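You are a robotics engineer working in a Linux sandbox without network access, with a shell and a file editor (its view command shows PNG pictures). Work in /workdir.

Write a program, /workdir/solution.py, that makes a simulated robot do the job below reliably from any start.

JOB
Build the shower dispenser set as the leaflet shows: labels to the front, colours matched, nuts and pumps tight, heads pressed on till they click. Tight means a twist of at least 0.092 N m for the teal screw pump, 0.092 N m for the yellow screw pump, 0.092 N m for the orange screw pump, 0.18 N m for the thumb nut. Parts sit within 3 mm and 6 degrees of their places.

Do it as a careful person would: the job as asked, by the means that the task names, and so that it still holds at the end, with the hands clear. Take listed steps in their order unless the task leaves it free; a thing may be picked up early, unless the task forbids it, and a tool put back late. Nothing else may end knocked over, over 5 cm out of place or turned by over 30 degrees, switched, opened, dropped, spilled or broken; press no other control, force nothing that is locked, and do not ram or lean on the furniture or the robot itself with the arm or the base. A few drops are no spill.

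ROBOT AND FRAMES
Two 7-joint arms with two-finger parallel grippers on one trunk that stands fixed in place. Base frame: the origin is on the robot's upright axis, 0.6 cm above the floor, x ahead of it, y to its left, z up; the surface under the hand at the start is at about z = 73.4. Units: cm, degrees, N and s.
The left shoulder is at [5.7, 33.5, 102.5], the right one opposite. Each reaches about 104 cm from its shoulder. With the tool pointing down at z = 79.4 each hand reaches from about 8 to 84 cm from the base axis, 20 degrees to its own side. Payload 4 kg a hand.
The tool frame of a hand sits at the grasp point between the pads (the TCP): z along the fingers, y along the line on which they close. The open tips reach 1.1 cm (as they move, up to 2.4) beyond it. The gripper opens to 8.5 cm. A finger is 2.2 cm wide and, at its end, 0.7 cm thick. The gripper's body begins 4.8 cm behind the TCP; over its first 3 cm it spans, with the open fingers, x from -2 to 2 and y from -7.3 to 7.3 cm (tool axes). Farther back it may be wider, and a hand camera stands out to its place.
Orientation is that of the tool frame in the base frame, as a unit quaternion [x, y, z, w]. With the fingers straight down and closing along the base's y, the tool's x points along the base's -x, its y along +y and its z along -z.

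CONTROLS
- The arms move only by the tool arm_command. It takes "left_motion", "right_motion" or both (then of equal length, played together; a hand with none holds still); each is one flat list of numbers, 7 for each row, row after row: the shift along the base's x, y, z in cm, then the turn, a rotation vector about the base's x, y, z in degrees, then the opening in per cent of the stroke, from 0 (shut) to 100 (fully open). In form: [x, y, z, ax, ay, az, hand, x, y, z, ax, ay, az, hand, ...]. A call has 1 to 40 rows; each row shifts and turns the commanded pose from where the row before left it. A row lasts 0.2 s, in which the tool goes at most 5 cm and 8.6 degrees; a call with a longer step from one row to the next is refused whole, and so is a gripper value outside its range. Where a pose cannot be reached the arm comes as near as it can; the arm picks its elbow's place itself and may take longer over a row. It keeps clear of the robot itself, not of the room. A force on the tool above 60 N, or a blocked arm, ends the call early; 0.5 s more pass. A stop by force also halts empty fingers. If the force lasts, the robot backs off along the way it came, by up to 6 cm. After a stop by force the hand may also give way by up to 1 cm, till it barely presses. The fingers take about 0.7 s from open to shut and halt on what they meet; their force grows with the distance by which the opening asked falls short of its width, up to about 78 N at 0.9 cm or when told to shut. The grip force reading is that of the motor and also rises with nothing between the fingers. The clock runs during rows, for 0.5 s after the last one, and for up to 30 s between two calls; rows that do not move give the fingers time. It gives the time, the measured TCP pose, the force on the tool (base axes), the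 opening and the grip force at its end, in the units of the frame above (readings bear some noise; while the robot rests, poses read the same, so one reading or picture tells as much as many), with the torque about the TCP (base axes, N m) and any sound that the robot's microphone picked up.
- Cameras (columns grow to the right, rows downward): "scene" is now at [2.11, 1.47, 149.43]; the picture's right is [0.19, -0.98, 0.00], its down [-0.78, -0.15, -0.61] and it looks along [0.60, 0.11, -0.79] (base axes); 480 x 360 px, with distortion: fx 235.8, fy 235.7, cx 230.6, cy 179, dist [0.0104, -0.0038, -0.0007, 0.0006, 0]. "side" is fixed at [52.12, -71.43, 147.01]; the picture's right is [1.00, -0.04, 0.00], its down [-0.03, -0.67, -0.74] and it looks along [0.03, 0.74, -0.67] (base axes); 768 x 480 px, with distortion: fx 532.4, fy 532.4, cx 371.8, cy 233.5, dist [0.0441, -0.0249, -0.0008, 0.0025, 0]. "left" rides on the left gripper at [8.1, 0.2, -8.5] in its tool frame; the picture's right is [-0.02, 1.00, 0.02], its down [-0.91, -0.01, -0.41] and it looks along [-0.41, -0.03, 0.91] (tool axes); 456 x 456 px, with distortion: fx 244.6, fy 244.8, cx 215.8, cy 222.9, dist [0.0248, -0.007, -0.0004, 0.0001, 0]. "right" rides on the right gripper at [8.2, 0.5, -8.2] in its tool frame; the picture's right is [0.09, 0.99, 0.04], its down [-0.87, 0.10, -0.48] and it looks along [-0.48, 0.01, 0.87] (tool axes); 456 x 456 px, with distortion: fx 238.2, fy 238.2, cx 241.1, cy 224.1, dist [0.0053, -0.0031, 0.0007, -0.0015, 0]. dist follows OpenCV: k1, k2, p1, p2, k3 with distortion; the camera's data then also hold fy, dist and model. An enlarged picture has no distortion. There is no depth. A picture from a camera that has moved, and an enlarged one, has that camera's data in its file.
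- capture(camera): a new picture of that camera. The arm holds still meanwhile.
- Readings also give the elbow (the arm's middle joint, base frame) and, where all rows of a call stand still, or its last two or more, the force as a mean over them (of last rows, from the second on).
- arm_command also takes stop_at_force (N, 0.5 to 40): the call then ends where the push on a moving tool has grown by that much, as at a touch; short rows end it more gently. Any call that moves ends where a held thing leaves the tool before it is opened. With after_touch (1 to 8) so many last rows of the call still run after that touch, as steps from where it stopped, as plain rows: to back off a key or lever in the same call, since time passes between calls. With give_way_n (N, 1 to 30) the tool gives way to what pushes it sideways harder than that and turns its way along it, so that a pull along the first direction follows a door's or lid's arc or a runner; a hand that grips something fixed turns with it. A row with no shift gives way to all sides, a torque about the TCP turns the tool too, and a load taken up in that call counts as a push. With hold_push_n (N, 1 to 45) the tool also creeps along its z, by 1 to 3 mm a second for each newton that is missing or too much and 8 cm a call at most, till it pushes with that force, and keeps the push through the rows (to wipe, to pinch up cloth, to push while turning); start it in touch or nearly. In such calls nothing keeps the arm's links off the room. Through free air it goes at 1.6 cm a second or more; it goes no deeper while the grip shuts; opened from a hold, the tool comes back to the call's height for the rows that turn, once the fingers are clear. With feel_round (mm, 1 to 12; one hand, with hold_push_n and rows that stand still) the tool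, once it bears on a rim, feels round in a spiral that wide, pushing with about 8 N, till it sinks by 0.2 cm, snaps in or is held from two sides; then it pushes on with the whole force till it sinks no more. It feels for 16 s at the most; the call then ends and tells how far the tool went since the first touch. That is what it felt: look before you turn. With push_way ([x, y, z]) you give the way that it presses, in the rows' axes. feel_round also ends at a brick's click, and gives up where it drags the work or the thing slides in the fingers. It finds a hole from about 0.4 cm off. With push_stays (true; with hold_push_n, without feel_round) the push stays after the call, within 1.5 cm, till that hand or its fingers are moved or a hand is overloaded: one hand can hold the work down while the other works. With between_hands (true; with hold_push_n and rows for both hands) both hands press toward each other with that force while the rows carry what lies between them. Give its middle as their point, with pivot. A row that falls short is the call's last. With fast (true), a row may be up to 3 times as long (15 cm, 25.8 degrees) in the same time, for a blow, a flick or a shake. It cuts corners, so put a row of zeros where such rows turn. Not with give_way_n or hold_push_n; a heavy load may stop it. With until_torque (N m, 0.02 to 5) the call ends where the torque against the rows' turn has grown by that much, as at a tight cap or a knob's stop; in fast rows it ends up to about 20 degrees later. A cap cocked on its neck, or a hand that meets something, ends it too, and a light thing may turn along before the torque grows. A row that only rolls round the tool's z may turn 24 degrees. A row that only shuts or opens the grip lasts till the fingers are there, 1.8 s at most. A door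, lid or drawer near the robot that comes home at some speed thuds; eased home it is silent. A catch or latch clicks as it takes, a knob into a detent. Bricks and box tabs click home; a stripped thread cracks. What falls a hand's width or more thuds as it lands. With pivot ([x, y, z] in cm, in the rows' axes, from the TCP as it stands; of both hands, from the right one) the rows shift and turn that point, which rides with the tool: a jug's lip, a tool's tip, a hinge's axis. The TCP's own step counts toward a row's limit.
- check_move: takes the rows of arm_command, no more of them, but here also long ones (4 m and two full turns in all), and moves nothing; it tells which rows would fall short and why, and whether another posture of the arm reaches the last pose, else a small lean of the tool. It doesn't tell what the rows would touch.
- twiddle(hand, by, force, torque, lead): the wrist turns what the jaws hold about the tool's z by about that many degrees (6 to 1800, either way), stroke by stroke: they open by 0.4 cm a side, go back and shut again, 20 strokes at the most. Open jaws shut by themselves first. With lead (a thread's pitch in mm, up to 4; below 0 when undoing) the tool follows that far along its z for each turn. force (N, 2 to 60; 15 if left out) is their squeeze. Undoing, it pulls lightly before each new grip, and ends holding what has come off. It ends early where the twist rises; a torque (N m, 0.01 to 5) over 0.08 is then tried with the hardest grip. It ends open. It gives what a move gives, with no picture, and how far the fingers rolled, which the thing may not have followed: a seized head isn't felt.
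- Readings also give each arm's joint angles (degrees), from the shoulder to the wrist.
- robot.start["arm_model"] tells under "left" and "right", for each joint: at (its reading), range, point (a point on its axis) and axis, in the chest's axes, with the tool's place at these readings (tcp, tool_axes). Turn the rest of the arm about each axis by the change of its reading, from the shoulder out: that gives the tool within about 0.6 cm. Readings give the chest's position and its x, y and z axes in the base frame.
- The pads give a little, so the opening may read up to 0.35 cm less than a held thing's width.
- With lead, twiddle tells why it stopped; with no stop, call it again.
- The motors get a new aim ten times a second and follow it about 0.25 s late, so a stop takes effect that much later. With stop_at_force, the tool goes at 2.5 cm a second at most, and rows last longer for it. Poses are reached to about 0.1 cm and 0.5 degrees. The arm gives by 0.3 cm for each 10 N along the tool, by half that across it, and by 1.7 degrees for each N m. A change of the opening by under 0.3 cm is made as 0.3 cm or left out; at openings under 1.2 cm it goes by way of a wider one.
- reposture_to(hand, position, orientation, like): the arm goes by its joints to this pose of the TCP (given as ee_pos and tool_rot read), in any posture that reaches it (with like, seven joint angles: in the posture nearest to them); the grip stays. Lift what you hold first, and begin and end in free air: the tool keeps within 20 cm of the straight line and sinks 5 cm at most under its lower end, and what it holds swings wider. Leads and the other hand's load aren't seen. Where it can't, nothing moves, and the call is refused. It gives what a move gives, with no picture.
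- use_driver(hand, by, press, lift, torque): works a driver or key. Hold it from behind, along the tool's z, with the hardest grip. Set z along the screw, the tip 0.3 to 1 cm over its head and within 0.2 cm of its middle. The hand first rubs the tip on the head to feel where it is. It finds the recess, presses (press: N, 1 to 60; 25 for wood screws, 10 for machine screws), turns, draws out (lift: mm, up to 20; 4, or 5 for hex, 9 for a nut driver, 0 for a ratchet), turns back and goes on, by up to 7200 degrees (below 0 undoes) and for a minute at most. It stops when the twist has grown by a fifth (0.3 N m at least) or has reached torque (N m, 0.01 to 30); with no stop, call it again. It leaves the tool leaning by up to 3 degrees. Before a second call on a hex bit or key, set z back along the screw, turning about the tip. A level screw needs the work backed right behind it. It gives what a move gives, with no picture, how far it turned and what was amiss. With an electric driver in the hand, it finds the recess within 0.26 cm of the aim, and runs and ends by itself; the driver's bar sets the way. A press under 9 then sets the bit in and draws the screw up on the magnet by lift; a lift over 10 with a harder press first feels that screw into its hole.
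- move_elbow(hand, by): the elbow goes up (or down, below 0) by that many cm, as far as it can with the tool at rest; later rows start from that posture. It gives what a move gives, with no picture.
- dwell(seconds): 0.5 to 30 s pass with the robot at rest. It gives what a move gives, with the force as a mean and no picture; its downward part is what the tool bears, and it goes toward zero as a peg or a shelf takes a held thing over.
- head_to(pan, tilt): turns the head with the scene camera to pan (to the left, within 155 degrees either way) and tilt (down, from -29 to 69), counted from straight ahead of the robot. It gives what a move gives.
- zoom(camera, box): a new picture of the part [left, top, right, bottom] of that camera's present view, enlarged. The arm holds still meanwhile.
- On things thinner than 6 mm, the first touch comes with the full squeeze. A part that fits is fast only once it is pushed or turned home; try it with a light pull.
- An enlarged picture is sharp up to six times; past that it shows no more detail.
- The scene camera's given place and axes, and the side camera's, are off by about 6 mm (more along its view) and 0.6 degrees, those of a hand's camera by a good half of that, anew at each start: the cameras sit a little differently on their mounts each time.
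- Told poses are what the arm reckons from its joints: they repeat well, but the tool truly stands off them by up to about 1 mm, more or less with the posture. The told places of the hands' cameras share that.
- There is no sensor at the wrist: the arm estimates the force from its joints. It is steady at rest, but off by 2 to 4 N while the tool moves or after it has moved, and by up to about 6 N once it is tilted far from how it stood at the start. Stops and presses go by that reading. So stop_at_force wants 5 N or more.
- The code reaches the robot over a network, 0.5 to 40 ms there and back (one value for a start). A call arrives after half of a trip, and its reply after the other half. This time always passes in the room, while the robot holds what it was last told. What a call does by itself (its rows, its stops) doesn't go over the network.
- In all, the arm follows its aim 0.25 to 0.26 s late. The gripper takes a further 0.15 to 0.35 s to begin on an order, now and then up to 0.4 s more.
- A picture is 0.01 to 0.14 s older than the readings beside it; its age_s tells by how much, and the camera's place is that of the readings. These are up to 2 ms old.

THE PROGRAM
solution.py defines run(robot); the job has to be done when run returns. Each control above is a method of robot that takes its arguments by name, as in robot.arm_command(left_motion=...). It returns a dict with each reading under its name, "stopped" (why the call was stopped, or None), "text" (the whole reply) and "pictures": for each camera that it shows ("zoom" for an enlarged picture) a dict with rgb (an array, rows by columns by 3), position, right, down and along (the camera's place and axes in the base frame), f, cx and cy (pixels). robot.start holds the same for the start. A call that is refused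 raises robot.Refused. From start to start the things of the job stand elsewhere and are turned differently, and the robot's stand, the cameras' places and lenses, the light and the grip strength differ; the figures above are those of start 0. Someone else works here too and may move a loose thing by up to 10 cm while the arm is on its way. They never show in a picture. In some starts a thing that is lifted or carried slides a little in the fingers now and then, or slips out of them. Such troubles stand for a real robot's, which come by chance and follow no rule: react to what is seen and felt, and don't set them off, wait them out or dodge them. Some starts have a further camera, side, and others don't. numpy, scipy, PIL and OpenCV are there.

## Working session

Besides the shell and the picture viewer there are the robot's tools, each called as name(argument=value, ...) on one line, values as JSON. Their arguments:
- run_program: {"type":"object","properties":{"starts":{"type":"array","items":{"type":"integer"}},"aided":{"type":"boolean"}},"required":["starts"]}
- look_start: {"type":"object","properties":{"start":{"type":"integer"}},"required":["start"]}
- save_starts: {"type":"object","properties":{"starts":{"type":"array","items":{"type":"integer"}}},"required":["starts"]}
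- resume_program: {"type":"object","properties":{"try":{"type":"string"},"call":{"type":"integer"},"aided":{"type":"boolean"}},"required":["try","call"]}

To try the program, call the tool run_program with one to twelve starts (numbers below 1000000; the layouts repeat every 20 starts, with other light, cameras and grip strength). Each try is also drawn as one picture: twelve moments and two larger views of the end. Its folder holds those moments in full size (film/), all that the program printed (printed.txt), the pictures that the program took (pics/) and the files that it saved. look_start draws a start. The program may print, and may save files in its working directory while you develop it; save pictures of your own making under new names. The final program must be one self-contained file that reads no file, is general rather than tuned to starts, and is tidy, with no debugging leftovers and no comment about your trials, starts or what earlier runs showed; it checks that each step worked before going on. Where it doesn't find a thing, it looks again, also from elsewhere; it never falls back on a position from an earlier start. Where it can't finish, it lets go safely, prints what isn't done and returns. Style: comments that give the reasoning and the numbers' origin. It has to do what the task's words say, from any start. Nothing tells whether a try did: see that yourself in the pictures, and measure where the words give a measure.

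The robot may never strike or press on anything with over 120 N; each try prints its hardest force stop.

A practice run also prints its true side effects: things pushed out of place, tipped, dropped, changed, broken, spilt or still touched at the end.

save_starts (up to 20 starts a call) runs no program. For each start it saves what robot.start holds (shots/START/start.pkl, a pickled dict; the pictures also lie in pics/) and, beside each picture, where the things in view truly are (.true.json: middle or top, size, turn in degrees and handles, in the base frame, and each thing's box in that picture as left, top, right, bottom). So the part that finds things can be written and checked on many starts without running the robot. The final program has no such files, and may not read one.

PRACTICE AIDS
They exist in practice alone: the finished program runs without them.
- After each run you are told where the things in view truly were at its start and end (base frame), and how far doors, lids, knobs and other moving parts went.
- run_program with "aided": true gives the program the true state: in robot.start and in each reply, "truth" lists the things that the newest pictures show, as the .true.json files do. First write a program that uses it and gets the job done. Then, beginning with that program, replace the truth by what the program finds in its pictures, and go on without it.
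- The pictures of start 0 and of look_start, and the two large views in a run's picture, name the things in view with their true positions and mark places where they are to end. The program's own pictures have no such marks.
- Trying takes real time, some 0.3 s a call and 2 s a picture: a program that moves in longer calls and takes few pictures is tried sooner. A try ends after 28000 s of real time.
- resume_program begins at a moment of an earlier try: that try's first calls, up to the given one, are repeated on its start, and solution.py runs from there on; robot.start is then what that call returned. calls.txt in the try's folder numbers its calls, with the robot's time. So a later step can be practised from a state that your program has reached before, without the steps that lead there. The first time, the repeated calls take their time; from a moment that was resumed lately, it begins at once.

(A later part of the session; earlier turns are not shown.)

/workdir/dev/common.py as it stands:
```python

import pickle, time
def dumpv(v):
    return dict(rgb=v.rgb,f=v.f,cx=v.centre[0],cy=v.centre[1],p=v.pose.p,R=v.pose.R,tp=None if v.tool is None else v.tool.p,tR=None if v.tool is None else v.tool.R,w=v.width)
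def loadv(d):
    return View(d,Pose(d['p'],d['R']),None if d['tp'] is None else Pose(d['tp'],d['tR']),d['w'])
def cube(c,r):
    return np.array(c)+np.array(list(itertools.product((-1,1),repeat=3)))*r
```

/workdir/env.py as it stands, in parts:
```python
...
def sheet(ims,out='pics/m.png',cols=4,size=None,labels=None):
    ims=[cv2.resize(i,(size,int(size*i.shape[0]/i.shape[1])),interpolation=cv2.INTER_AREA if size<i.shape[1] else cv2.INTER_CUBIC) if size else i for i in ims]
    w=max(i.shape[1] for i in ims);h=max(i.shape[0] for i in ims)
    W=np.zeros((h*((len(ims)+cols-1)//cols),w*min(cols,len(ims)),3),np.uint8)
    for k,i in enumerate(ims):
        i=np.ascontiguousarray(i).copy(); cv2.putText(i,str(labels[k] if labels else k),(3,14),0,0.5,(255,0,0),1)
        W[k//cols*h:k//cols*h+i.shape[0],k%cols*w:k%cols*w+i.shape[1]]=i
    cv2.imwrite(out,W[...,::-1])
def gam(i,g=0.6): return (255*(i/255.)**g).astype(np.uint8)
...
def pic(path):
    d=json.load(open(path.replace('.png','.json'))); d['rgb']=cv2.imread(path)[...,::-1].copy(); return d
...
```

run_program(starts=[241,242,243,244,245,246,247,249,257,259,260,272], aided=false)

```text
start 241: the program ran to its end; ended at 1579 s after 998 calls; force stops 0; side effects: none; picture: runs/059_start241/film.png
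truly, at the start (base frame, cm): dispenser stand middle [49.0, 5.3, 79.3], turned 8.0 degrees; shampoo refill flask middle [30.9, 37.6, 78.9], turned -152.0 degrees; conditioner refill flask middle [28.2, 5.9, 78.9], turned 53.0 degrees; shower gel refill flask middle [70.7, 42.3, 78.9], turned 24.0 degrees; lock bar middle [40.4, 41.0, 74.3], turned -59.0 degrees; drip dish middle [41.2, 20.6, 73.9], turned -179.0 degrees; bamboo drip grid middle [31.0, -12.9, 73.9], turned 88.0 degrees; thumb nut middle [45.8, -15.7, 73.8], turned -103.0 degrees; thumb nut middle [38.3, -24.3, 73.8], turned 107.0 degrees; teal screw pump middle [59.2, -28.8, 80.9], turned -79.0 degrees; yellow screw pump middle [56.8, -22.8, 80.9], turned -179.0 degrees; orange screw pump middle [54.4, -16.7, 80.9], turned -104.0 degrees; teal pump head middle [48.0, -24.6, 74.2], turned -125.0 degrees; yellow pump head middle [39.7, -6.9, 74.2], turned -70.0 degrees; orange pump head middle [37.0, -15.9, 74.2], turned 52.0 degrees; pump rack middle [56.8, -22.8, 78.4], turned -68.0 degrees
truly, at the end (base frame, cm): dispenser stand middle [48.5, 4.7, 79.3], turned 2.0 degrees; shampoo refill flask middle [41.8, 7.4, 79.9], turned 2.0 degrees; conditioner refill flask middle [48.4, 7.6, 79.9], turned 1.0 degrees; shower gel refill flask middle [54.9, 7.8, 79.9], turned 1.0 degrees; lock bar middle [48.3, 7.6, 84.0], turned 2.0 degrees; drip dish middle [48.5, 1.5, 74.9], turned -179.0 degrees; bamboo drip grid middle [48.5, 1.4, 75.4], turned -179.0 degrees; thumb nut middle [36.7, 7.3, 84.8], turned -111.0 degrees; thumb nut middle [60.0, 8.0, 84.8], turned 160.0 degrees; teal screw pump middle [41.8, 7.4, 81.5], turned 22.0 degrees; yellow screw pump middle [48.4, 7.6, 81.5], turned -68.0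 degrees; orange screw pump middle [54.9, 7.8, 81.5], turned 26.0 degrees; teal pump head middle [41.9, 6.2, 87.8], turned 2.0 degrees; yellow pump head middle [48.4, 6.4, 87.8], turned 2.0 degrees; orange pump head middle [54.9, 6.7, 87.8], turned 2.0 degrees; lock bar rest middle [41.1, 40.9, 73.9], turned -97.0 degrees
The set is built.

start 242: the program ran to its end; ended at 1712 s after 974 calls; force stops 0; side effects: none; picture: runs/059_start242/film.png
truly, at the start (base frame, cm): dispenser stand middle [54.9, 2.4, 80.1], turned 82.0 degrees; shampoo refill flask middle [72.8, 27.1, 79.7], turned -34.0 degrees; conditioner refill flask middle [71.6, 43.1, 79.7], turned -1.0 degrees; shower gel refill flask middle [41.0, 42.8, 79.7], turned -102.0 degrees; lock bar middle [34.1, 21.9, 76.1], turned 86.0 degrees; drip dish middle [38.9, -3.2, 75.0], turned -104.0 degrees; bamboo drip grid middle [43.7, 25.0, 75.0], turned 108.0 degrees; thumb nut middle [37.0, -17.8, 74.9], turned -96.0 degrees; thumb nut middle [35.6, -26.0, 74.9], turned -122.0 degrees; teal screw pump middle [60.6, -20.1, 81.6], turned 39.0 degrees; yellow screw pump middle [65.2, -31.6, 81.6], turned 5.0 degrees; orange screw pump middle [62.9, -25.8, 81.6], turned 146.0 degrees; teal pump head middle [51.3, -32.6, 75.3], turned -56.0 degrees; yellow pump head middle [50.5, -15.6, 75.3], turned -42.0 degrees; orange pump head middle [51.0, -22.5, 75.3], turned -117.0 degrees; pump rack middle [62.9, -25.8, 79.3], turned -68.0 degrees
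truly, at the end (base frame, cm): dispenser stand middle [54.9, 2.3, 80.1], turned 81.0 degrees; shampoo refill flask middle [51.2, -3.4, 80.7], turned 81.0 degrees; conditioner refill flask middle [52.1, 2.7, 80.7], turned 81.0 degrees; shower gel refill flask middle [53.1, 8.8, 80.7], turned 81.0 degrees; lock bar middle [52.2, 2.6, 84.5], turned 81.0 degrees; drip dish middle [57.8, 1.9, 76.0], turned -99.0 degrees; bamboo drip grid middle [57.8, 1.9, 76.4], turned 81.0 degrees; thumb nut middle [53.8, 13.6, 85.3], turned -56.0 degrees; thumb nut middle [50.4, -8.2, 85.3], turned -82.0 degrees; teal screw pump middle [51.2, -3.4, 82.2], turned -41.0 degrees; yellow screw pump middle [52.1, 2.7, 82.2], turned 21.0 degrees; orange screw pump middle [53.1, 8.8, 82.2], turned -175.0 degrees; teal pump head middle [52.3, -3.5, 88.2], turned 82.0 degrees; yellow pump head middle [53.2, 2.5, 88.2], turned 82.0 degrees; orange pump head middle [54.2, 8.7, 88.2], turned 82.0 degrees
bamboo grid: it slipped out of the fingers
first thumb nut: it is no longer where it was
The set is built.

start 243: the program ran to its end; ended at 1882 s after 1196 calls; force stops 0; side effects: none; picture: runs/059_start243/film.png
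truly, at the start (base frame, cm): dispenser stand middle [57.5, -5.4, 80.5], turned -64.0 degrees; shampoo refill flask middle [59.4, 19.7, 80.2], turned 67.0 degrees; conditioner refill flask middle [65.9, 17.5, 80.2], turned -103.0 degrees; shower gel refill flask middle [64.2, 33.7, 80.2], turned 73.0 degrees; lock bar middle [50.8, 23.1, 76.3], turned -94.0 degrees; drip dish middle [39.9, 15.4, 75.4], turned 112.0 degrees; bamboo drip grid middle [41.2, -8.3, 75.4], turned 71.0 degrees; thumb nut middle [37.9, -29.9, 75.3], turned -43.0 degrees; thumb nut middle [49.8, -23.6, 75.3], turned -108.0 degrees; teal screw pump middle [62.1, -36.9, 82.0], turned -172.0 degrees; yellow screw pump middle [60.4, -42.8, 82.0], turned 95.0 degrees; orange screw pump middle [63.9, -30.9, 82.0], turned -81.0 degrees; teal pump head middle [39.9, -39.7, 75.7], turned -167.0 degrees; yellow pump head middle [49.0, -42.9, 75.7], turned -38.0 degrees; orange pump head middle [44.8, -21.4, 75.7], turned 84.0 degrees; pump rack middle [62.1, -36.9, 79.7], turned -106.0 degrees
truly, at the end (base frame, cm): dispenser stand middle [57.5, -5.4, 80.5], turned -65.0 degrees; shampoo refill flask middle [57.4, 1.5, 81.2], turned -65.0 degrees; conditioner refill flask middle [60.0, -4.1, 81.2], turned -65.0 degrees; shower gel refill flask middle [62.7, -9.8, 81.2], turned -65.0 degrees; lock bar middle [60.0, -4.1, 85.0], turned -64.0 degrees; drip dish middle [54.8, -6.6, 76.4], turned 115.0 degrees; bamboo drip grid middle [54.8, -6.6, 76.8], turned 115.0 degrees; thumb nut middle [55.3, 5.9, 85.8], turned 144.0 degrees; thumb nut middle [64.8, -14.2, 85.8], turned 87.0 degrees; teal screw pump middle [57.4, 1.5, 82.7], turned 101.0 degrees; yellow screw pump middle [60.0, -4.1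, 82.7], turned -26.0 degrees; orange screw pump middle [62.7, -9.8, 82.7], turned -48.0 degrees; teal pump head middle [56.3, 1.0, 88.6], turned -65.0 degrees; yellow pump head middle [59.0, -4.6, 88.6], turned -65.0 degrees; orange pump head middle [61.7, -10.2, 88.6], turned -65.0 degrees; pump rack middle [62.1, -36.9, 79.7], turned -106.0 degrees
second thumb nut: it is no longer where it was
The set is built.

start 244: the program ran to its end; ended at 1621 s after 1061 calls; force stops 0; side effects: none; picture: runs/059_start244/film.png
truly, at the start (base frame, cm): dispenser stand middle [61.1, 13.1, 80.5], turned 163.0 degrees; shampoo refill flask middle [64.9, 52.9, 80.1], turned 68.0 degrees; conditioner refill flask middle [36.8, 36.2, 80.1], turned 17.0 degrees; shower gel refill flask middle [65.6, 33.9, 80.1], turned -56.0 degrees; lock bar middle [46.6, 44.5, 76.0], turned -76.0 degrees; drip dish middle [38.6, 19.3, 75.1], turned -93.0 degrees; bamboo drip grid middle [38.1, -0.6, 75.1], turned 84.0 degrees; thumb nut middle [43.1, -11.9, 75.0], turned -165.0 degrees; thumb nut middle [43.5, -22.1, 75.0], turned -60.0 degrees; teal screw pump middle [69.9, -17.2, 82.1], turned 172.0 degrees; yellow screw pump middle [70.9, -23.7, 82.1], turned 152.0 degrees; orange screw pump middle [69.0, -10.7, 82.1], turned -89.0 degrees; teal pump head middle [61.7, -25.1, 75.4], turned -134.0 degrees; yellow pump head middle [58.0, -7.5, 75.4], turned -114.0 degrees; orange pump head middle [61.0, -15.6, 75.4], turned -69.0 degrees; pump rack middle [69.9, -17.2, 79.6], turned -82.0 degrees
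truly, at the end (base frame, cm): dispenser stand middle [61.2, 13.0, 80.5], turned 162.0 degrees; shampoo refill flask middle [66.5, 8.1, 81.2], turned 161.0 degrees; conditioner refill flask middle [60.3, 10.2, 81.2], turned 161.0 degrees; shower gel refill flask middle [54.0, 12.2, 81.2], turned 161.0 degrees; lock bar middle [60.3, 10.2, 85.2], turned -19.0 degrees; drip dish middle [62.2, 16.0, 76.1], turned -18.0 degrees; bamboo drip grid middle [62.2, 16.0, 76.6], turned 162.0 degrees; thumb nut middle [71.3, 6.5, 86.1], turned -128.0 degrees; thumb nut middle [49.1, 13.9, 86.1], turned 23.0 degrees; teal screw pump middle [66.5, 8.1, 82.8], turned -32.0 degrees; yellow screw pump middle [60.3, 10.2, 82.8], turned -52.0 degrees; orange screw pump middle [54.0, 12.2, 82.8], turned 95.0 degrees; teal pump head middle [66.9, 9.2, 89.1], turned 162.0 degrees; yellow pump head middle [60.6, 11.3, 89.1], turned 162.0 degrees; orange pump head middle [54.4, 13.4, 89.1], turned 161.0 degrees; lock bar rest middle [46.4, 44.1, 75.1], turned -90.0 degrees
The set is built.

start 245: the program ran to its end; ended at 2066 s after 1301 calls; force stops 0; side effects: none; picture: runs/059_start245/film.png
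truly, at the start (base frame, cm): dispenser stand middle [59.3, 7.0, 79.9], turned 123.0 degrees; shampoo refill flask middle [69.8, 35.5, 79.6], turned 84.0 degrees; conditioner refill flask middle [84.6, 36.5, 79.6], turned -123.0 degrees; shower gel refill flask middle [49.4, 30.1, 79.6], turned -162.0 degrees; lock bar middle [58.2, 35.7, 75.9], turned 112.0 degrees; drip dish middle [40.9, 17.8, 75.0], turned -93.0 degrees; bamboo drip grid middle [40.4, -9.6, 75.0], turned -94.0 degrees; thumb nut middle [44.8, -14.8, 74.9], turned 62.0 degrees; thumb nut middle [43.8, -29.3, 74.9], turned 170.0 degrees; teal screw pump middle [70.6, -21.7, 81.4], turned 8.0 degrees; yellow screw pump middle [67.7, -27.0, 81.4], turned 61.0 degrees; orange screw pump middle [64.7, -32.3, 81.4], turned 71.0 degrees; teal pump head middle [51.4, -27.6, 75.2], turned -105.0 degrees; yellow pump head middle [51.0, -18.8, 75.2], turned -68.0 degrees; orange pump head middle [50.4, -23.3, 75.2], turned -56.0 degrees; pump rack middle [67.7, -27.0, 79.1], turned -119.0 degrees
truly, at the end (base frame, cm): dispenser stand middle [59.1, 6.9, 79.9], turned 122.0 degrees; shampoo refill flask middle [60.0, 0.3, 80.5], turned 120.0 degrees; conditioner refill flask middle [56.7, 5.5, 80.5], turned 121.0 degrees; shower gel refill flask middle [53.6, 10.6, 80.5], turned 121.0 degrees; lock bar middle [56.8, 5.4, 84.3], turned 122.0 degrees; drip dish middle [61.6, 8.5, 75.9], turned -58.0 degrees; bamboo drip grid middle [61.7, 8.5, 76.3], turned -58.0 degrees; thumb nut middle [62.5, -3.7, 85.1], turned 145.0 degrees; thumb nut middle [51.1, 14.7, 85.1], turned -57.0 degrees; teal screw pump middle [60.0, 0.3, 82.0], turned -143.0 degrees; yellow screw pump middle [56.7, 5.5, 82.0],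 turned -61.0 degrees; orange screw pump middle [53.6, 10.6, 82.0], turned 14.0 degrees; teal pump head middle [60.9, 0.9, 87.9], turned 122.0 degrees; yellow pump head middle [57.7, 6.0, 87.9], turned 121.0 degrees; orange pump head middle [54.5, 11.2, 87.9], turned 121.0 degrees; lock bar rest middle [58.5, 35.9, 75.0], turned -82.0 degrees
bamboo grid: it slipped out of the fingers
bamboo grid: it slipped out of the fingers
The set is built.

start 246: the program ran to its end; ended at 1608 s after 1032 calls; force stops 0; side effects: none; picture: runs/059_start246/film.png
truly, at the start (base frame, cm): dispenser stand middle [48.2, 9.2, 79.6], turned -91.0 degrees; shampoo refill flask middle [62.4, 47.1, 79.3], turned 63.0 degrees; conditioner refill flask middle [63.9, 13.9, 79.3], turned 169.0 degrees; shower gel refill flask middle [56.7, 28.7, 79.3], turned 43.0 degrees; lock bar middle [45.9, 45.8, 74.8], turned -63.0 degrees; drip dish middle [32.2, 24.7, 74.4], turned 70.0 degrees; bamboo drip grid middle [29.5, -6.5, 74.4], turned 76.0 degrees; thumb nut middle [37.5, -4.8, 74.3], turned -99.0 degrees; thumb nut middle [37.9, -15.4, 74.3], turned -92.0 degrees; teal screw pump middle [57.5, -24.3, 81.2], turned -46.0 degrees; yellow screw pump middle [58.6, -11.6, 81.2], turned -32.0 degrees; orange screw pump middle [58.1, -18.0, 81.2], turned 59.0 degrees; teal pump head middle [43.3, -29.0, 74.6], turned -140.0 degrees; yellow pump head middle [49.9, -9.9, 74.6], turned -109.0 degrees; orange pump head middle [47.6, -18.0, 74.6], turned -49.0 degrees; leaflet middle [79.2, 11.8, 86.8], turned -97.0 degrees
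truly, at the end (base frame, cm): dispenser stand middle [48.0, 9.3, 79.6], turned -92.0 degrees; shampoo refill flask middle [51.2, 15.6, 80.3], turned -92.0 degrees; conditioner refill flask middle [51.0, 9.2, 80.3], turned -92.0 degrees; shower gel refill flask middle [50.7, 2.8, 80.3], turned -92.0 degrees; lock bar middle [50.8, 9.1, 84.2], turned -92.0 degrees; drip dish middle [45.0, 9.4, 75.4], turned -92.0 degrees; bamboo drip grid middle [45.0, 9.4, 75.8], turned 89.0 degrees; thumb nut middle [51.3, 20.5, 85.0], turned -109.0 degrees; thumb nut middle [50.5, -2.2, 85.0], turned -100.0 degrees; teal screw pump middle [51.2, 15.6, 81.8], turned -16.0 degrees; yellow screw pump middle [51.0, 9.2, 81.8], turned -92.0 degrees; orange screw pump middle [50.7, 2.8, 81.8], turned 59.0 degrees; teal pump head middle [50.1, 15.6, 87.9], turned -92.0 degrees; yellow pump head middle [49.8, 9.2, 87.9], turned -92.0 degrees; orange pump head middle [49.6, 2.8, 87.9], turned -92.0 degrees; lock bar rest middle [46.4, 45.7, 74.4], turned -95.0 degrees
The set is built.

start 247: the program ran to its end; ended at 2068 s after 1390 calls; force stops 0; side effects: none; picture: runs/059_start247/film.png
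truly, at the start (base frame, cm): dispenser stand middle [65.5, 22.4, 79.3], turned -71.0 degrees; shampoo refill flask middle [68.6, 39.5, 79.0], turned 138.0 degrees; conditioner refill flask middle [43.7, -3.3, 79.0], turned -154.0 degrees; shower gel refill flask middle [68.8, 5.6, 79.0], turned -91.0 degrees; lock bar middle [39.7, 28.3, 75.4], turned 71.0 degrees; drip dish middle [58.5, -7.9, 74.4], turned 90.0 degrees; bamboo drip grid middle [49.0, 29.3, 74.4], turned -95.0 degrees; thumb nut middle [58.1, -38.7, 74.3], turned -44.0 degrees; thumb nut middle [43.5, -40.2, 74.3], turned -112.0 degrees; teal screw pump middle [72.4, -25.7, 80.8], turned -103.0 degrees; yellow screw pump middle [73.1, -19.8, 80.8], turned 52.0 degrees; orange screw pump middle [73.8, -13.8, 80.8], turned 10.0 degrees; teal pump head middle [60.3, -21.6, 74.6], turned -40.0 degrees; yellow pump head middle [38.7, -24.8, 74.6], turned 139.0 degrees; orange pump head middle [50.4, -21.9, 74.6], turned -71.0 degrees; lock bar rest middle [39.3, 28.2, 74.5], turned -92.0 degrees
truly, at the end (base frame, cm): dispenser stand middle [65.5, 22.3, 79.3], turned -71.0 degrees; shampoo refill flask middle [66.2, 28.9, 79.9], turned -72.0 degrees; conditioner refill flask middle [68.1, 23.2, 79.9], turned -72.0 degrees; shower gel refill flask middle [70.0, 17.5, 79.9], turned -72.0 degrees; lock bar middle [68.1, 23.2, 83.6], turned -72.0 degrees; drip dish middle [62.8, 21.4, 75.3], turned 108.0 degrees; bamboo drip grid middle [62.8, 21.5, 75.7], turned -72.0 degrees; thumb nut middle [71.5, 13.1, 84.4], turned 69.0 degrees; thumb nut middle [64.7, 33.3, 84.4], turned -2.0 degrees; teal screw pump middle [66.2, 28.9, 81.4], turned 71.0 degrees; yellow screw pump middle [68.1, 23.2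, 81.4], turned -133.0 degrees; orange screw pump middle [70.0, 17.5, 81.4], turned -145.0 degrees; teal pump head middle [65.1, 28.6, 87.1], turned -72.0 degrees; yellow pump head middle [67.1, 22.9, 87.1], turned -72.0 degrees; orange pump head middle [69.0, 17.2, 87.0], turned -72.0 degrees
The set is built.

start 249: the program ran to its end; ended at 1904 s after 1037 calls; force stops 0; side effects: none; picture: runs/059_start249/film.png
truly, at the start (base frame, cm): dispenser stand middle [57.2, -4.6, 80.0], turned -93.0 degrees; shampoo refill flask middle [70.5, -5.8, 79.6], turned -135.0 degrees; conditioner refill flask middle [68.1, 10.4, 79.6], turned -158.0 degrees; shower gel refill flask middle [74.3, 29.0, 79.6], turned -1.0 degrees; lock bar middle [40.9, 7.2, 75.6], turned -107.0 degrees; drip dish middle [57.5, 21.0, 74.6], turned 110.0 degrees; bamboo drip grid middle [38.8, -15.4, 74.6], turned -169.0 degrees; thumb nut middle [51.9, -42.5, 74.5], turned 86.0 degrees; thumb nut middle [41.0, -26.5, 74.5], turned 164.0 degrees; teal screw pump middle [64.8, -30.8, 81.6], turned -124.0 degrees; yellow screw pump middle [60.1, -43.1, 81.6], turned 91.0 degrees; orange screw pump middle [62.5, -36.9, 81.6], turned 162.0 degrees; teal pump head middle [33.2, -42.3, 74.8], turned -2.0 degrees; yellow pump head middle [39.3, -35.2, 74.8], turned -147.0 degrees; orange pump head middle [53.1, -30.8, 74.8], turned -59.0 degrees; pump rack middle [62.5, -36.9, 79.1], turned -111.0 degrees
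truly, at the end (base frame, cm): dispenser stand middle [57.0, -4.6, 80.0], turned -93.0 degrees; shampoo refill flask middle [60.4, 1.9, 80.6], turned -94.0 degrees; conditioner refill flask middle [60.0, -4.7, 80.6], turned -94.0 degrees; shower gel refill flask middle [59.6, -11.3, 80.6], turned -93.0 degrees; lock bar middle [60.0, -4.7, 84.7], turned -93.0 degrees; drip dish middle [53.9, -4.3, 75.6], turned 87.0 degrees; bamboo drip grid middle [53.9, -4.4, 76.0], turned 87.0 degrees; thumb nut middle [60.7, 7.0, 85.6], turned 71.0 degrees; thumb nut middle [59.3, -16.5, 85.6], turned 163.0 degrees; teal screw pump middle [60.4, 1.9, 82.2], turned -116.0 degrees; yellow screw pump middle [60.0, -4.7, 82.2], turned 98.0 degrees; orange screw pump middle [59.6, -11.3, 82.2], turned 21.0 degrees; teal pump head middle [59.2, 1.9, 88.6], turned -94.0 degrees; yellow pump head middle [58.8, -4.6, 88.6], turned -93.0 degrees; orange pump head middle [58.4, -11.3, 88.6], turned -93.0 degrees; pump rack middle [62.5, -36.9, 79.1], turned -111.0 degrees
bamboo grid: it is no longer where it was
bamboo grid: it slipped out of the fingers
first thumb nut: it slipped out of the fingers
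The set is built.

start 257: the program ran to its end; ended at 1797 s after 1126 calls; force stops 0; side effects: none; picture: runs/059_start257/film.png
truly, at the start (base frame, cm): dispenser stand middle [61.5, 3.5, 80.9], turned 179.0 degrees; shampoo refill flask middle [40.4, 30.2, 80.6], turned -17.0 degrees; conditioner refill flask middle [64.5, 26.7, 80.6], turned -116.0 degrees; shower gel refill flask middle [40.9, 40.7, 80.6], turned -147.0 degrees; lock bar middle [51.4, 43.6, 76.4], turned -74.0 degrees; drip dish middle [43.2, -4.2, 75.5], turned 98.0 degrees; bamboo drip grid middle [43.1, 19.3, 75.5], turned 158.0 degrees; thumb nut middle [47.9, -20.9, 75.4], turned -98.0 degrees; thumb nut middle [40.4, -24.3, 75.4], turned -65.0 degrees; teal screw pump middle [68.7, -24.3, 82.5], turned -38.0 degrees; yellow screw pump middle [70.7, -11.3, 82.5], turned 38.0 degrees; orange screw pump middle [69.7, -17.8, 82.5], turned 129.0 degrees; teal pump head middle [56.7, -13.6, 75.8], turned -82.0 degrees; yellow pump head middle [56.6, -28.6, 75.8], turned 78.0 degrees; orange pump head middle [57.8, -21.1, 75.8], turned -28.0 degrees; pump rack middle [69.7, -17.8, 80.0], turned -99.0 degrees
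truly, at the end (base frame, cm): dispenser stand middle [61.7, 3.5, 80.9], turned 178.0 degrees; shampoo refill flask middle [68.1, 0.3, 81.6], turned 177.0 degrees; conditioner refill flask middle [61.6, 0.5, 81.6], turned 177.0 degrees; shower gel refill flask middle [55.0, 0.7, 81.6], turned 177.0 degrees; lock bar middle [61.5, 0.5, 85.6], turned 178.0 degrees; drip dish middle [61.7, 6.7, 76.5], turned 178.0 degrees; bamboo drip grid middle [61.7, 6.6, 76.9], turned 178.0 degrees; thumb nut middle [49.8, 0.9, 86.5], turned -27.0 degrees; thumb nut middle [73.3, 0.1, 86.5], turned -60.0 degrees; teal screw pump middle [68.1, 0.3, 83.2], turned 68.0 degrees; yellow screw pump middle [61.6, 0.5, 83.2], turned 114.0 degrees; orange screw pump middle [55.0, 0.7, 83.2], turned 25.0 degrees; teal pump head middle [68.2, 1.5, 89.5], turned 178.0 degrees; yellow pump head middle [61.6, 1.7, 89.5], turned 178.0 degrees; orange pump head middle [55.0, 1.9, 89.5], turned 179.0 degrees; lock bar rest middle [51.6, 43.2, 75.5], turned -96.0 degrees
The set is built.

start 259: the program ran to its end; ended at 1870 s after 1233 calls; force stops 0; side effects: none; picture: runs/059_start259/film.png
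truly, at the start (base frame, cm): dispenser stand middle [59.2, 13.7, 79.9], turned 87.0 degrees; shampoo refill flask middle [44.3, 26.4, 79.6], turned 97.0 degrees; conditioner refill flask middle [61.8, 37.4, 79.6], turned 104.0 degrees; shower gel refill flask middle [73.5, 44.7, 79.6], turned -162.0 degrees; lock bar middle [46.0, 44.6, 75.5], turned -108.0 degrees; drip dish middle [37.8, 6.4, 74.6], turned -108.0 degrees; bamboo drip grid middle [34.1, 27.5, 74.6], turned 75.0 degrees; thumb nut middle [40.5, -6.4, 74.5], turned -104.0 degrees; thumb nut middle [35.9, -15.7, 74.5], turned -93.0 degrees; teal screw pump middle [64.2, -18.7, 81.5], turned 26.0 degrees; yellow screw pump middle [65.0, -25.1, 81.5], turned 5.0 degrees; orange screw pump middle [63.4, -12.2, 81.5], turned -83.0 degrees; teal pump head middle [46.1, -20.9, 74.8], turned -123.0 degrees; yellow pump head middle [50.0, -12.2, 74.8], turned -112.0 degrees; orange pump head middle [41.2, -14.6, 74.8], turned -63.0 degrees; lock bar rest middle [46.2, 45.1, 74.6], turned -98.0 degrees
truly, at the end (base frame, cm): dispenser stand middle [59.4, 13.8, 79.9], turned 86.0 degrees; shampoo refill flask middle [56.1, 7.4, 80.6], turned 86.0 degrees; conditioner refill flask middle [56.5, 13.9, 80.6], turned 86.0 degrees; shower gel refill flask middle [57.0, 20.4, 80.6], turned 86.0 degrees; lock bar middle [56.6, 13.9, 84.6], turned 86.0 degrees; drip dish middle [62.5, 13.5, 75.6], turned -94.0 degrees; bamboo drip grid middle [62.6, 13.5, 76.0], turned 86.0 degrees; thumb nut middle [55.7, 2.4, 85.4], turned -110.0 degrees; thumb nut middle [57.3, 25.5, 85.4], turned -95.0 degrees; teal screw pump middle [56.1, 7.4, 82.2], turned 89.0 degrees; yellow screw pump middle [56.5, 13.9, 82.2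], turned -5.0 degrees; orange screw pump middle [57.0, 20.4, 82.2], turned 168.0 degrees; teal pump head middle [57.2, 7.4, 88.4], turned 86.0 degrees; yellow pump head middle [57.7, 13.9, 88.4], turned 87.0 degrees; orange pump head middle [58.2, 20.4, 88.4], turned 86.0 degrees; lock bar rest middle [46.2, 45.2, 74.6], turned -98.0 degrees
first thumb nut: it is no longer where it was
yellow pump: it is no longer where it was
The set is built.

start 260: the program ran to its end; ended at 1803 s after 1183 calls; force stops 0; side effects: none; picture: runs/059_start260/film.png
truly, at the start (base frame, cm): dispenser stand middle [64.5, 10.3, 79.0], turned 15.0 degrees; shampoo refill flask middle [71.7, 35.6, 78.7], turned 25.0 degrees; conditioner refill flask middle [49.4, 31.1, 78.7], turned -68.0 degrees; shower gel refill flask middle [56.5, 26.4, 78.7], turned -134.0 degrees; lock bar middle [74.1, 23.7, 75.1], turned 166.0 degrees; drip dish middle [53.9, 47.9, 74.1], turned 100.0 degrees; bamboo drip grid middle [54.7, -27.8, 74.1], turned 147.0 degrees; thumb nut middle [51.7, -6.7, 74.0], turned -121.0 degrees; thumb nut middle [62.8, -5.6, 74.0], turned -135.0 degrees; teal screw pump middle [76.0, -8.2, 80.4], turned 136.0 degrees; yellow screw pump middle [75.7, -14.2, 80.4], turned -93.0 degrees; orange screw pump middle [76.3, -2.2, 80.4], turned -114.0 degrees; teal pump head middle [50.1, 0.4, 74.3], turned -147.0 degrees; yellow pump head middle [66.5, 1.9, 74.3], turned -61.0 degrees; orange pump head middle [65.1, -16.3, 74.3], turned 86.0 degrees; pump rack middle [76.0, -8.2, 78.2], turned -93.0 degrees
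truly, at the end (base frame, cm): dispenser stand middle [64.5, 10.2, 79.0], turned 15.0 degrees; shampoo refill flask middle [57.9, 11.3, 79.6], turned 14.0 degrees; conditioner refill flask middle [63.9, 12.8, 79.6], turned 15.0 degrees; shower gel refill flask middle [69.6, 14.4, 79.6], turned 15.0 degrees; lock bar middle [63.8, 12.8, 83.3], turned -165.0 degrees; drip dish middle [65.2, 7.4, 75.0], turned 14.0 degrees; bamboo drip grid middle [65.1, 7.4, 75.4], turned -165.0 degrees; thumb nut middle [74.2, 15.5, 84.1], turned -24.0 degrees; thumb nut middle [53.4, 10.2, 84.1], turned -105.0 degrees; teal screw pump middle [57.9, 11.3, 81.1], turned -144.0 degrees; yellow screw pump middle [63.9, 12.8, 81.1], turned 17.0 degrees; orange screw pump middle [69.6, 14.4, 81.1], turned 26.0 degrees; teal pump head middle [58.2, 10.3, 86.8], turned 15.0 degrees; yellow pump head middle [64.1, 11.8, 86.8], turned 14.0 degrees; orange pump head middle [69.9, 13.3, 86.8], turned 14.0 degrees
second thumb nut: it slipped out of the fingers
The set is built.

start 272: the program ran to its end; ended at 1785 s after 1099 calls; force stops 0; side effects: none; picture: runs/059_start272/film.png
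truly, at the start (base frame, cm): dispenser stand middle [61.6, 7.6, 80.1], turned -93.0 degrees; shampoo refill flask middle [56.3, 48.4, 79.8], turned 157.0 degrees; conditioner refill flask middle [67.7, 29.6, 79.8], turned 5.0 degrees; shower gel refill flask middle [41.3, 20.1, 79.8], turned -172.0 degrees; lock bar middle [48.2, 39.5, 76.2], turned 108.0 degrees; drip dish middle [43.8, 5.6, 75.2], turned -123.0 degrees; bamboo drip grid middle [38.3, -17.5, 75.2], turned 97.0 degrees; thumb nut middle [45.0, -13.4, 75.1], turned -105.0 degrees; thumb nut middle [56.1, -20.7, 75.1], turned 162.0 degrees; teal screw pump middle [68.3, -20.0, 81.6], turned 52.0 degrees; yellow screw pump middle [69.6, -14.2, 81.6], turned -88.0 degrees; orange screw pump middle [67.0, -25.9, 81.6], turned 90.0 degrees; teal pump head middle [44.0, -9.1, 75.5], turned -61.0 degrees; yellow pump head middle [54.6, -25.3, 75.5], turned -93.0 degrees; orange pump head middle [45.6, -23.8, 75.5], turned 142.0 degrees; pump rack middle [68.3, -20.0, 79.3], turned -103.0 degrees
truly, at the end (base frame, cm): dispenser stand middle [61.6, 7.7, 80.1], turned -93.0 degrees; shampoo refill flask middle [64.6, 13.5, 80.7], turned -95.0 degrees; conditioner refill flask middle [64.3, 7.5, 80.7], turned -94.0 degrees; shower gel refill flask middle [63.9, 1.5, 80.7], turned -94.0 degrees; lock bar middle [64.2, 7.6, 84.4], turned -93.0 degrees; drip dish middle [58.7, 7.9, 76.2], turned 87.0 degrees; bamboo drip grid middle [58.7, 7.9, 76.5], turned 87.0 degrees; thumb nut middle [64.9, 18.1, 85.2], turned 164.0 degrees; thumb nut middle [63.6, -3.1, 85.2], turned 102.0 degrees; teal screw pump middle [64.6, 13.5, 82.2], turned -25.0 degrees; yellow screw pump middle [64.3, 7.5, 82.2], turned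 -77.0 degrees; orange screw pump middle [63.9, 1.5, 82.2], turned 12.0 degrees; teal pump head middle [63.5, 13.5, 87.9], turned -93.0 degrees; yellow pump head middle [63.2, 7.6, 87.9], turned -94.0 degrees; orange pump head middle [62.9, 1.6, 87.9], turned -93.0 degrees; lock bar rest middle [48.6, 39.6, 75.3], turned -86.0 degrees
The set is built.
```

View /workdir/runs/059_start272/film.png

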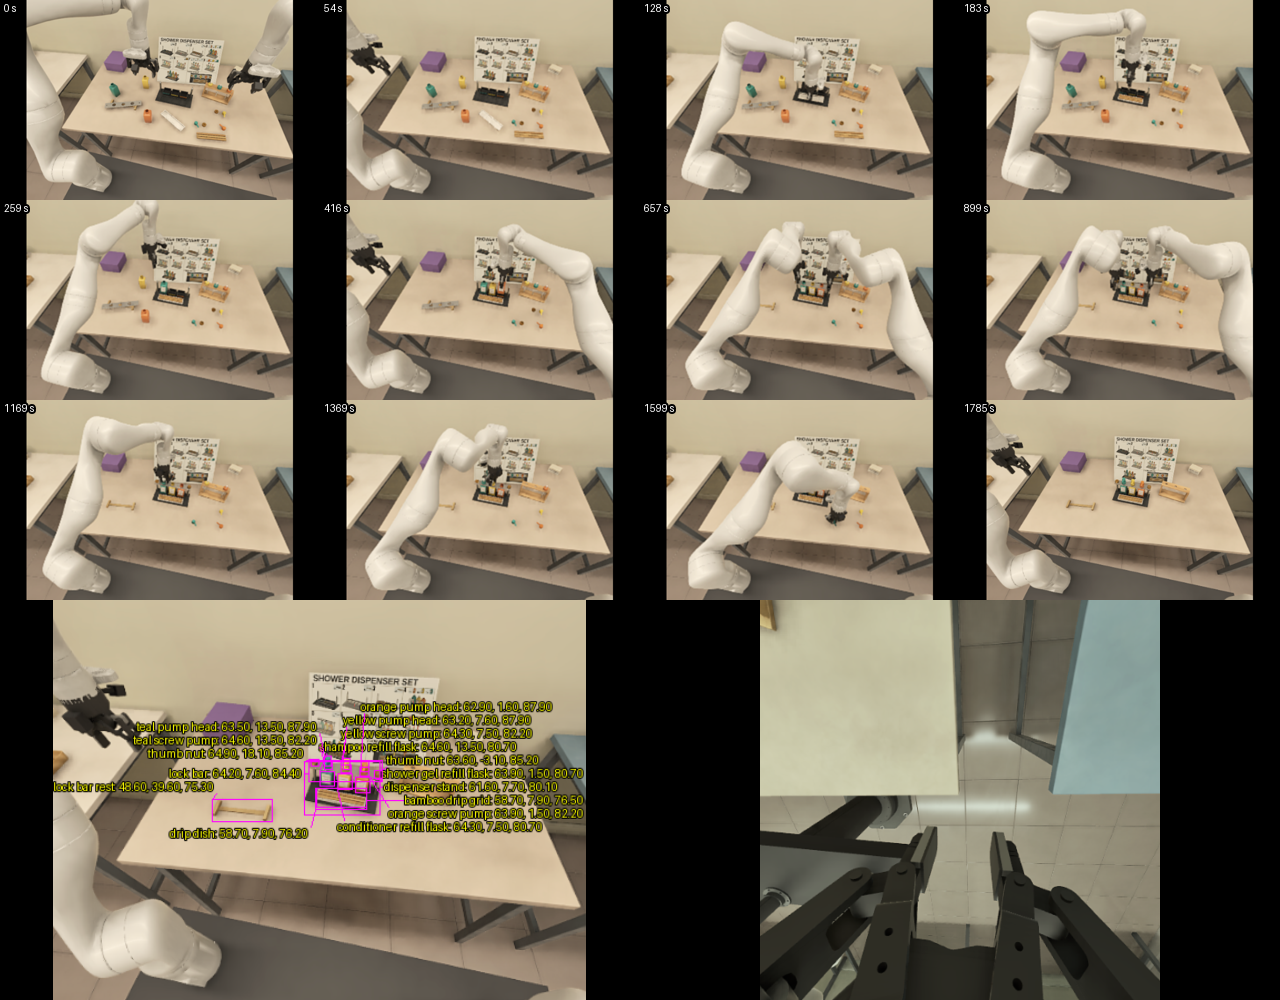

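```bash
cd /workdir; ls runs/059_start272; python - <<'EOF'
from env import *
ims=[];lab=[]
for d in sorted(glob.glob('runs/059_*')):
    fs=sorted(glob.glob(d+'/pics/*zoom.png'),key=lambda f:int(f.split('/')[-1].split('_')[0]))
    ims.append(gam(pic(fs[-2])['rgb'],0.8)); lab.append(d[-3:])
sheet(ims,cols=4,size=380,labels=lab)
EOF
```

```text
calls.txt
film
film.png
pics
printed.txt
solution.py
```

View /workdir/pics/m.png

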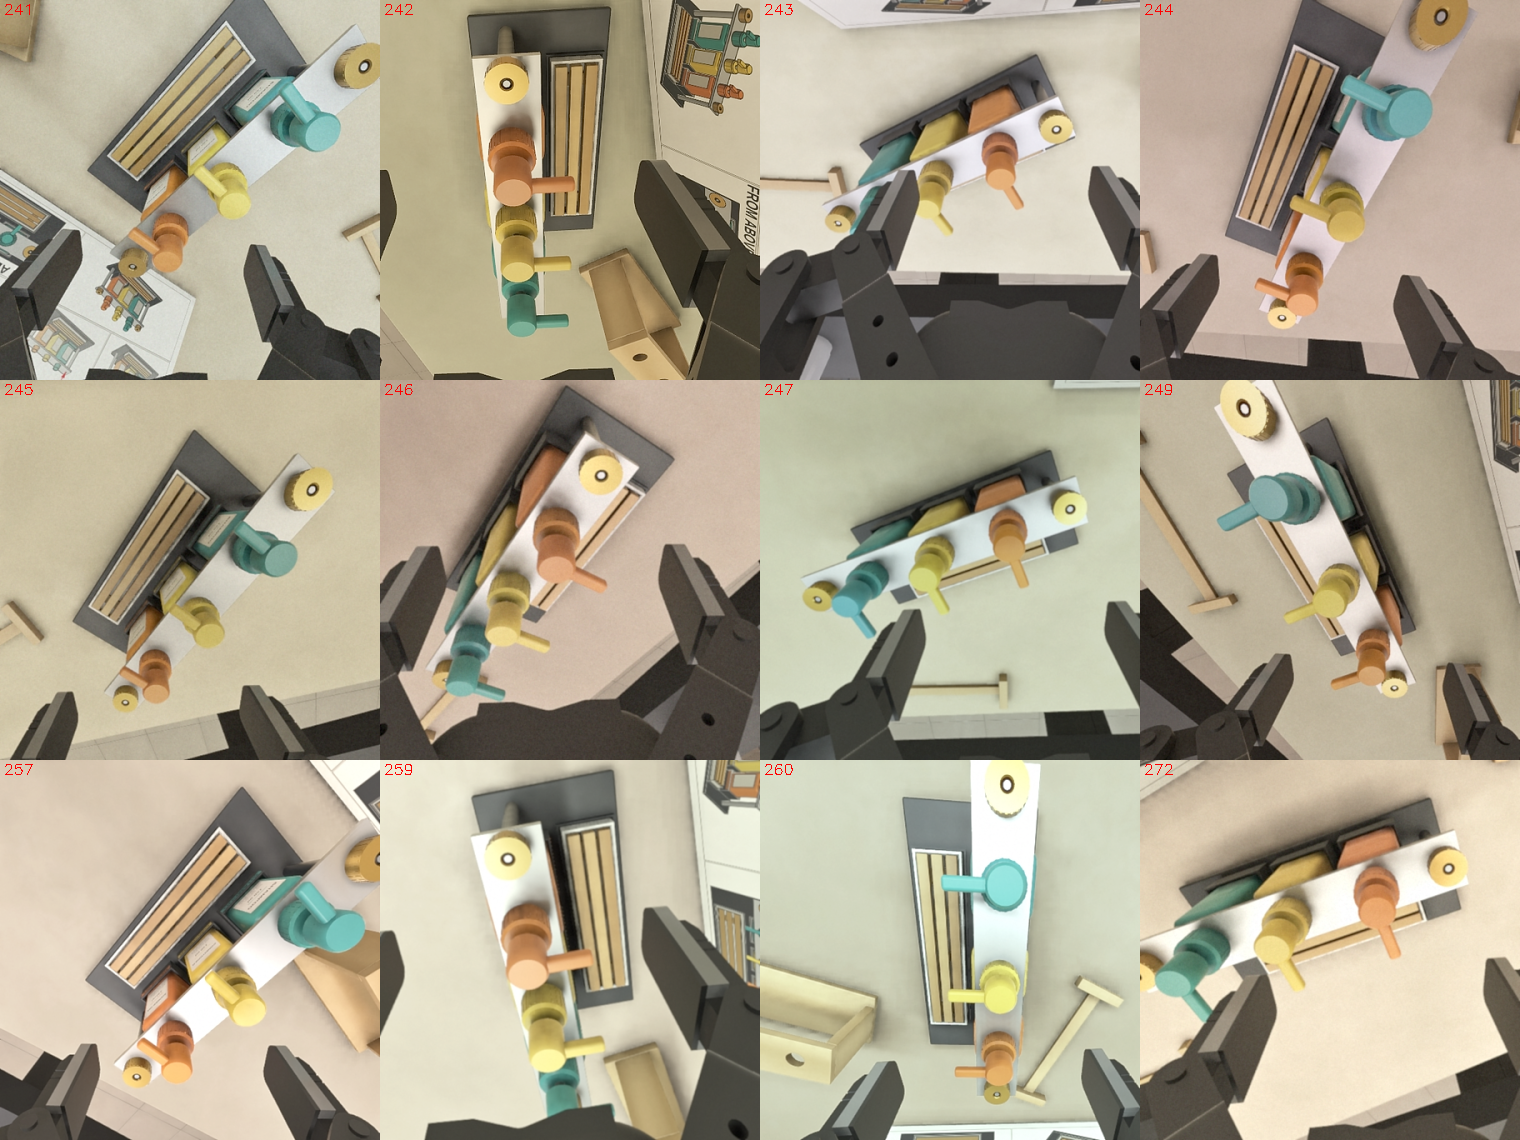

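```bash
cd /workdir && cmp solution.py final_059.py && echo same; grep -n -i "trial\|earlier run\|layout\|debug\|truth\|open(\|imwrite\|pickle\|TODO\|start [0-9]" solution.py; grep -n "print(" solution.py; python - <<'EOF'
import ast,re,collections
s=open('solution.py').read(); t=ast.parse(s)
words=collections.Counter(n.id if isinstance(n,ast.Name) else n.attr for n in ast.walk(t) if isinstance(n,(ast.Name,ast.Attribute)) and isinstance(n.ctx,ast.Load))
for n in ast.walk(t):
    if isinstance(n,(ast.FunctionDef,ast.ClassDef)) and not words[n.name] and not n.name.startswith('__'): print('unused def',n.name)
    if isinstance(n,ast.FunctionDef):
        used={x.id for x in ast.walk(n) if isinstance(x,ast.Name) and isinstance(x.ctx,ast.Load)}
        for a in n.args.args:
            if a.arg not in used and a.arg not in('self','_'): print('unused arg',n.name,a.arg)
        for x in ast.walk(n):
            if isinstance(x,ast.Name) and isinstance(x.ctx,ast.Store) and x.id not in used and x.id!='_': print('unused var',n.name,x.id)
for n in t.body:
    if isinstance(n,ast.Assign):
        for x in ast.walk(n.targets[0]):
            if isinstance(x,ast.Name) and not words[x.id]: print('unused const',x.id)
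EOF
sed -n '/def bear_down/,/def screw/p' solution.py
```

```text
same
2601:                print(f"{part.name}: {setback}")
2616:                print(setback)
2630:                print(setback)
2640:        print(f"Giving up: {trouble}")
2643:    print("Not fitted: " + ", ".join(left) if left else "The set is built.")
unused def run
    def bear_down(self, arm, aim, enough):
        """Push a head down toward the aim, harder step by step, till it clicks or the push is `enough`."""
        asked, push = arm.pose, 0.0
        while not (self.link.clicked or push > FIRM_PUSH or asked.p[2] < aim.p[2] - 5 or enough(push)):
            # The arm gives by 0.6 to 1.4 cm for each 10 N, the more the farther it reaches, and it lets up
            # when it has given by 3 cm. So just short of that, what is left of the push comes in one step.
            given, row = arm.pose.p[2] - asked.p[2], step_between(arm.pose, aim)
            row[2] = -np.clip(given * (FIRM_PUSH / max(push, 1) - 1), 0.3, 2.2) if given > 2.5 else -0.3
            if arm.send([row])["stopped"]:
                return
            asked, push = asked.moved(row[:3]).turned(row[3:]), arm.reading("contact_force")[2]
        arm.send([step_between(asked, arm.pose) / 5] * 5)       # ease off, so as not to spring on letting go

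    def put_on_stem(self, arm, seat):
        """Work the gripped head onto its stem, as far as the pads' hold allows. Returns whether it is on."""
        def enough(push):
            """Pushed with over half the grip's force, the head slides and pitches between the pads.

            But it has to go on far enough to stick, which takes up to 16 N if it is rocked. A step adds up to 5 N.
            """
            loose = arm.pose.p[2] - aim.p[2] > HEAD_STICKS
            if loose and push > 7:
                arm.rock(arm.load.pose.p, 2)
            return push > max(0.4 * arm.reading("gripper_force") - 5, 16 * loose)

        arm.feel_to(self.aim(arm, seat), 0.1, 5)
        # Once it has clicked it turns only with the pump, so its spout has to point the right way first.
        self.see_load(arm, HEAD)
        aim = self.aim(arm, seat)
        if angle_between(aim, arm.pose, 360) > 3 or norm((aim.p - arm.pose.p)[:2]) > 0.25:
            return self.link.clicked
        self.bear_down(arm, aim, enough)
        return self.link.clicked or arm.pose.p[2] - aim.p[2] < HEAD.entry * arm.load.size

    def on_stem(self, part, place):
        """Whether a head sticks on its stem, wherever its spout points."""
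        off = part.body.pose.p - self.bench.stand(place)
        return norm(off[:2]) < 0.4 and abs(off[2]) < HEAD.entry and part.body.pose.tilt < 20

    def straighten(self, part, seat):
        """Grip a head that sticks part of the way on, turn it true and push again. Returns the arm that did it."""
        grasp = self.bench.plan(part, part.body.pose, [self.seat_pose(seat)], True)
        if grasp is None:
            raise Setback("neither arm can get at it")
        arm = grasp.arm
        self.take_hold(part, grasp)
        for _ in range(2):
            arm.settle(self.aim(arm, seat).at_height(arm.pose.p[2]))
            if self.put_on_stem(arm, seat):
                break
        self.let_go(arm, part)
        return arm

    def press_home(self, part, seat, at_hand):
        """Press on a head's top with the shut fingers till it clicks. Returns the arm that did it."""
        def amiss(_):
            """Whether it is seen to have swung round on its stem, or is gone from under the fingers."""
            view = self.view_of(arm, part.body, part.body.around(1.0))
            body, share = align(part.body, [view], [0.1, 0.1, 0.4, 0, 0, 10, 0])
            swung = share > 0.33 and abs(wrap(body.pose.yaw - self.bench.stand.pose.yaw)) > 3.5
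            return swung or arm.pose.p[2] < aim.p[2] - 0.4

        self.withdraw(at_hand, part.body)
        part.body = part.body.at(self.seat_pose(seat).at_height(part.body.pose.p[2]))
        arm, tool = self.bench.plan_pressing(part, at_hand)
        on_head, part.tried = part.body.pose.inv() @ tool, (*part.tried, tool)
        self.travel(arm, tool.raised(1.3))
        arm.grip(0)
        self.see_stand(arm, HEAD, seat)
        part.body = part.body.at(self.seat_pose(seat).at_height(part.body.pose.p[2]))
        aim = self.seat_pose(seat) @ on_head
        arm.settle(aim.raised(HEAD.entry + 0.2))
        arm.feel_to(aim.raised(-0.2), 0.1, 5)
        self.bear_down(arm, arm.pose.at_height(aim.p[2]), amiss)        # any move to the side would tilt it
        if not self.link.clicked:
            raise Setback("it has not clicked")
        return arm

    def screw(self, part, seat, at_hand):
```

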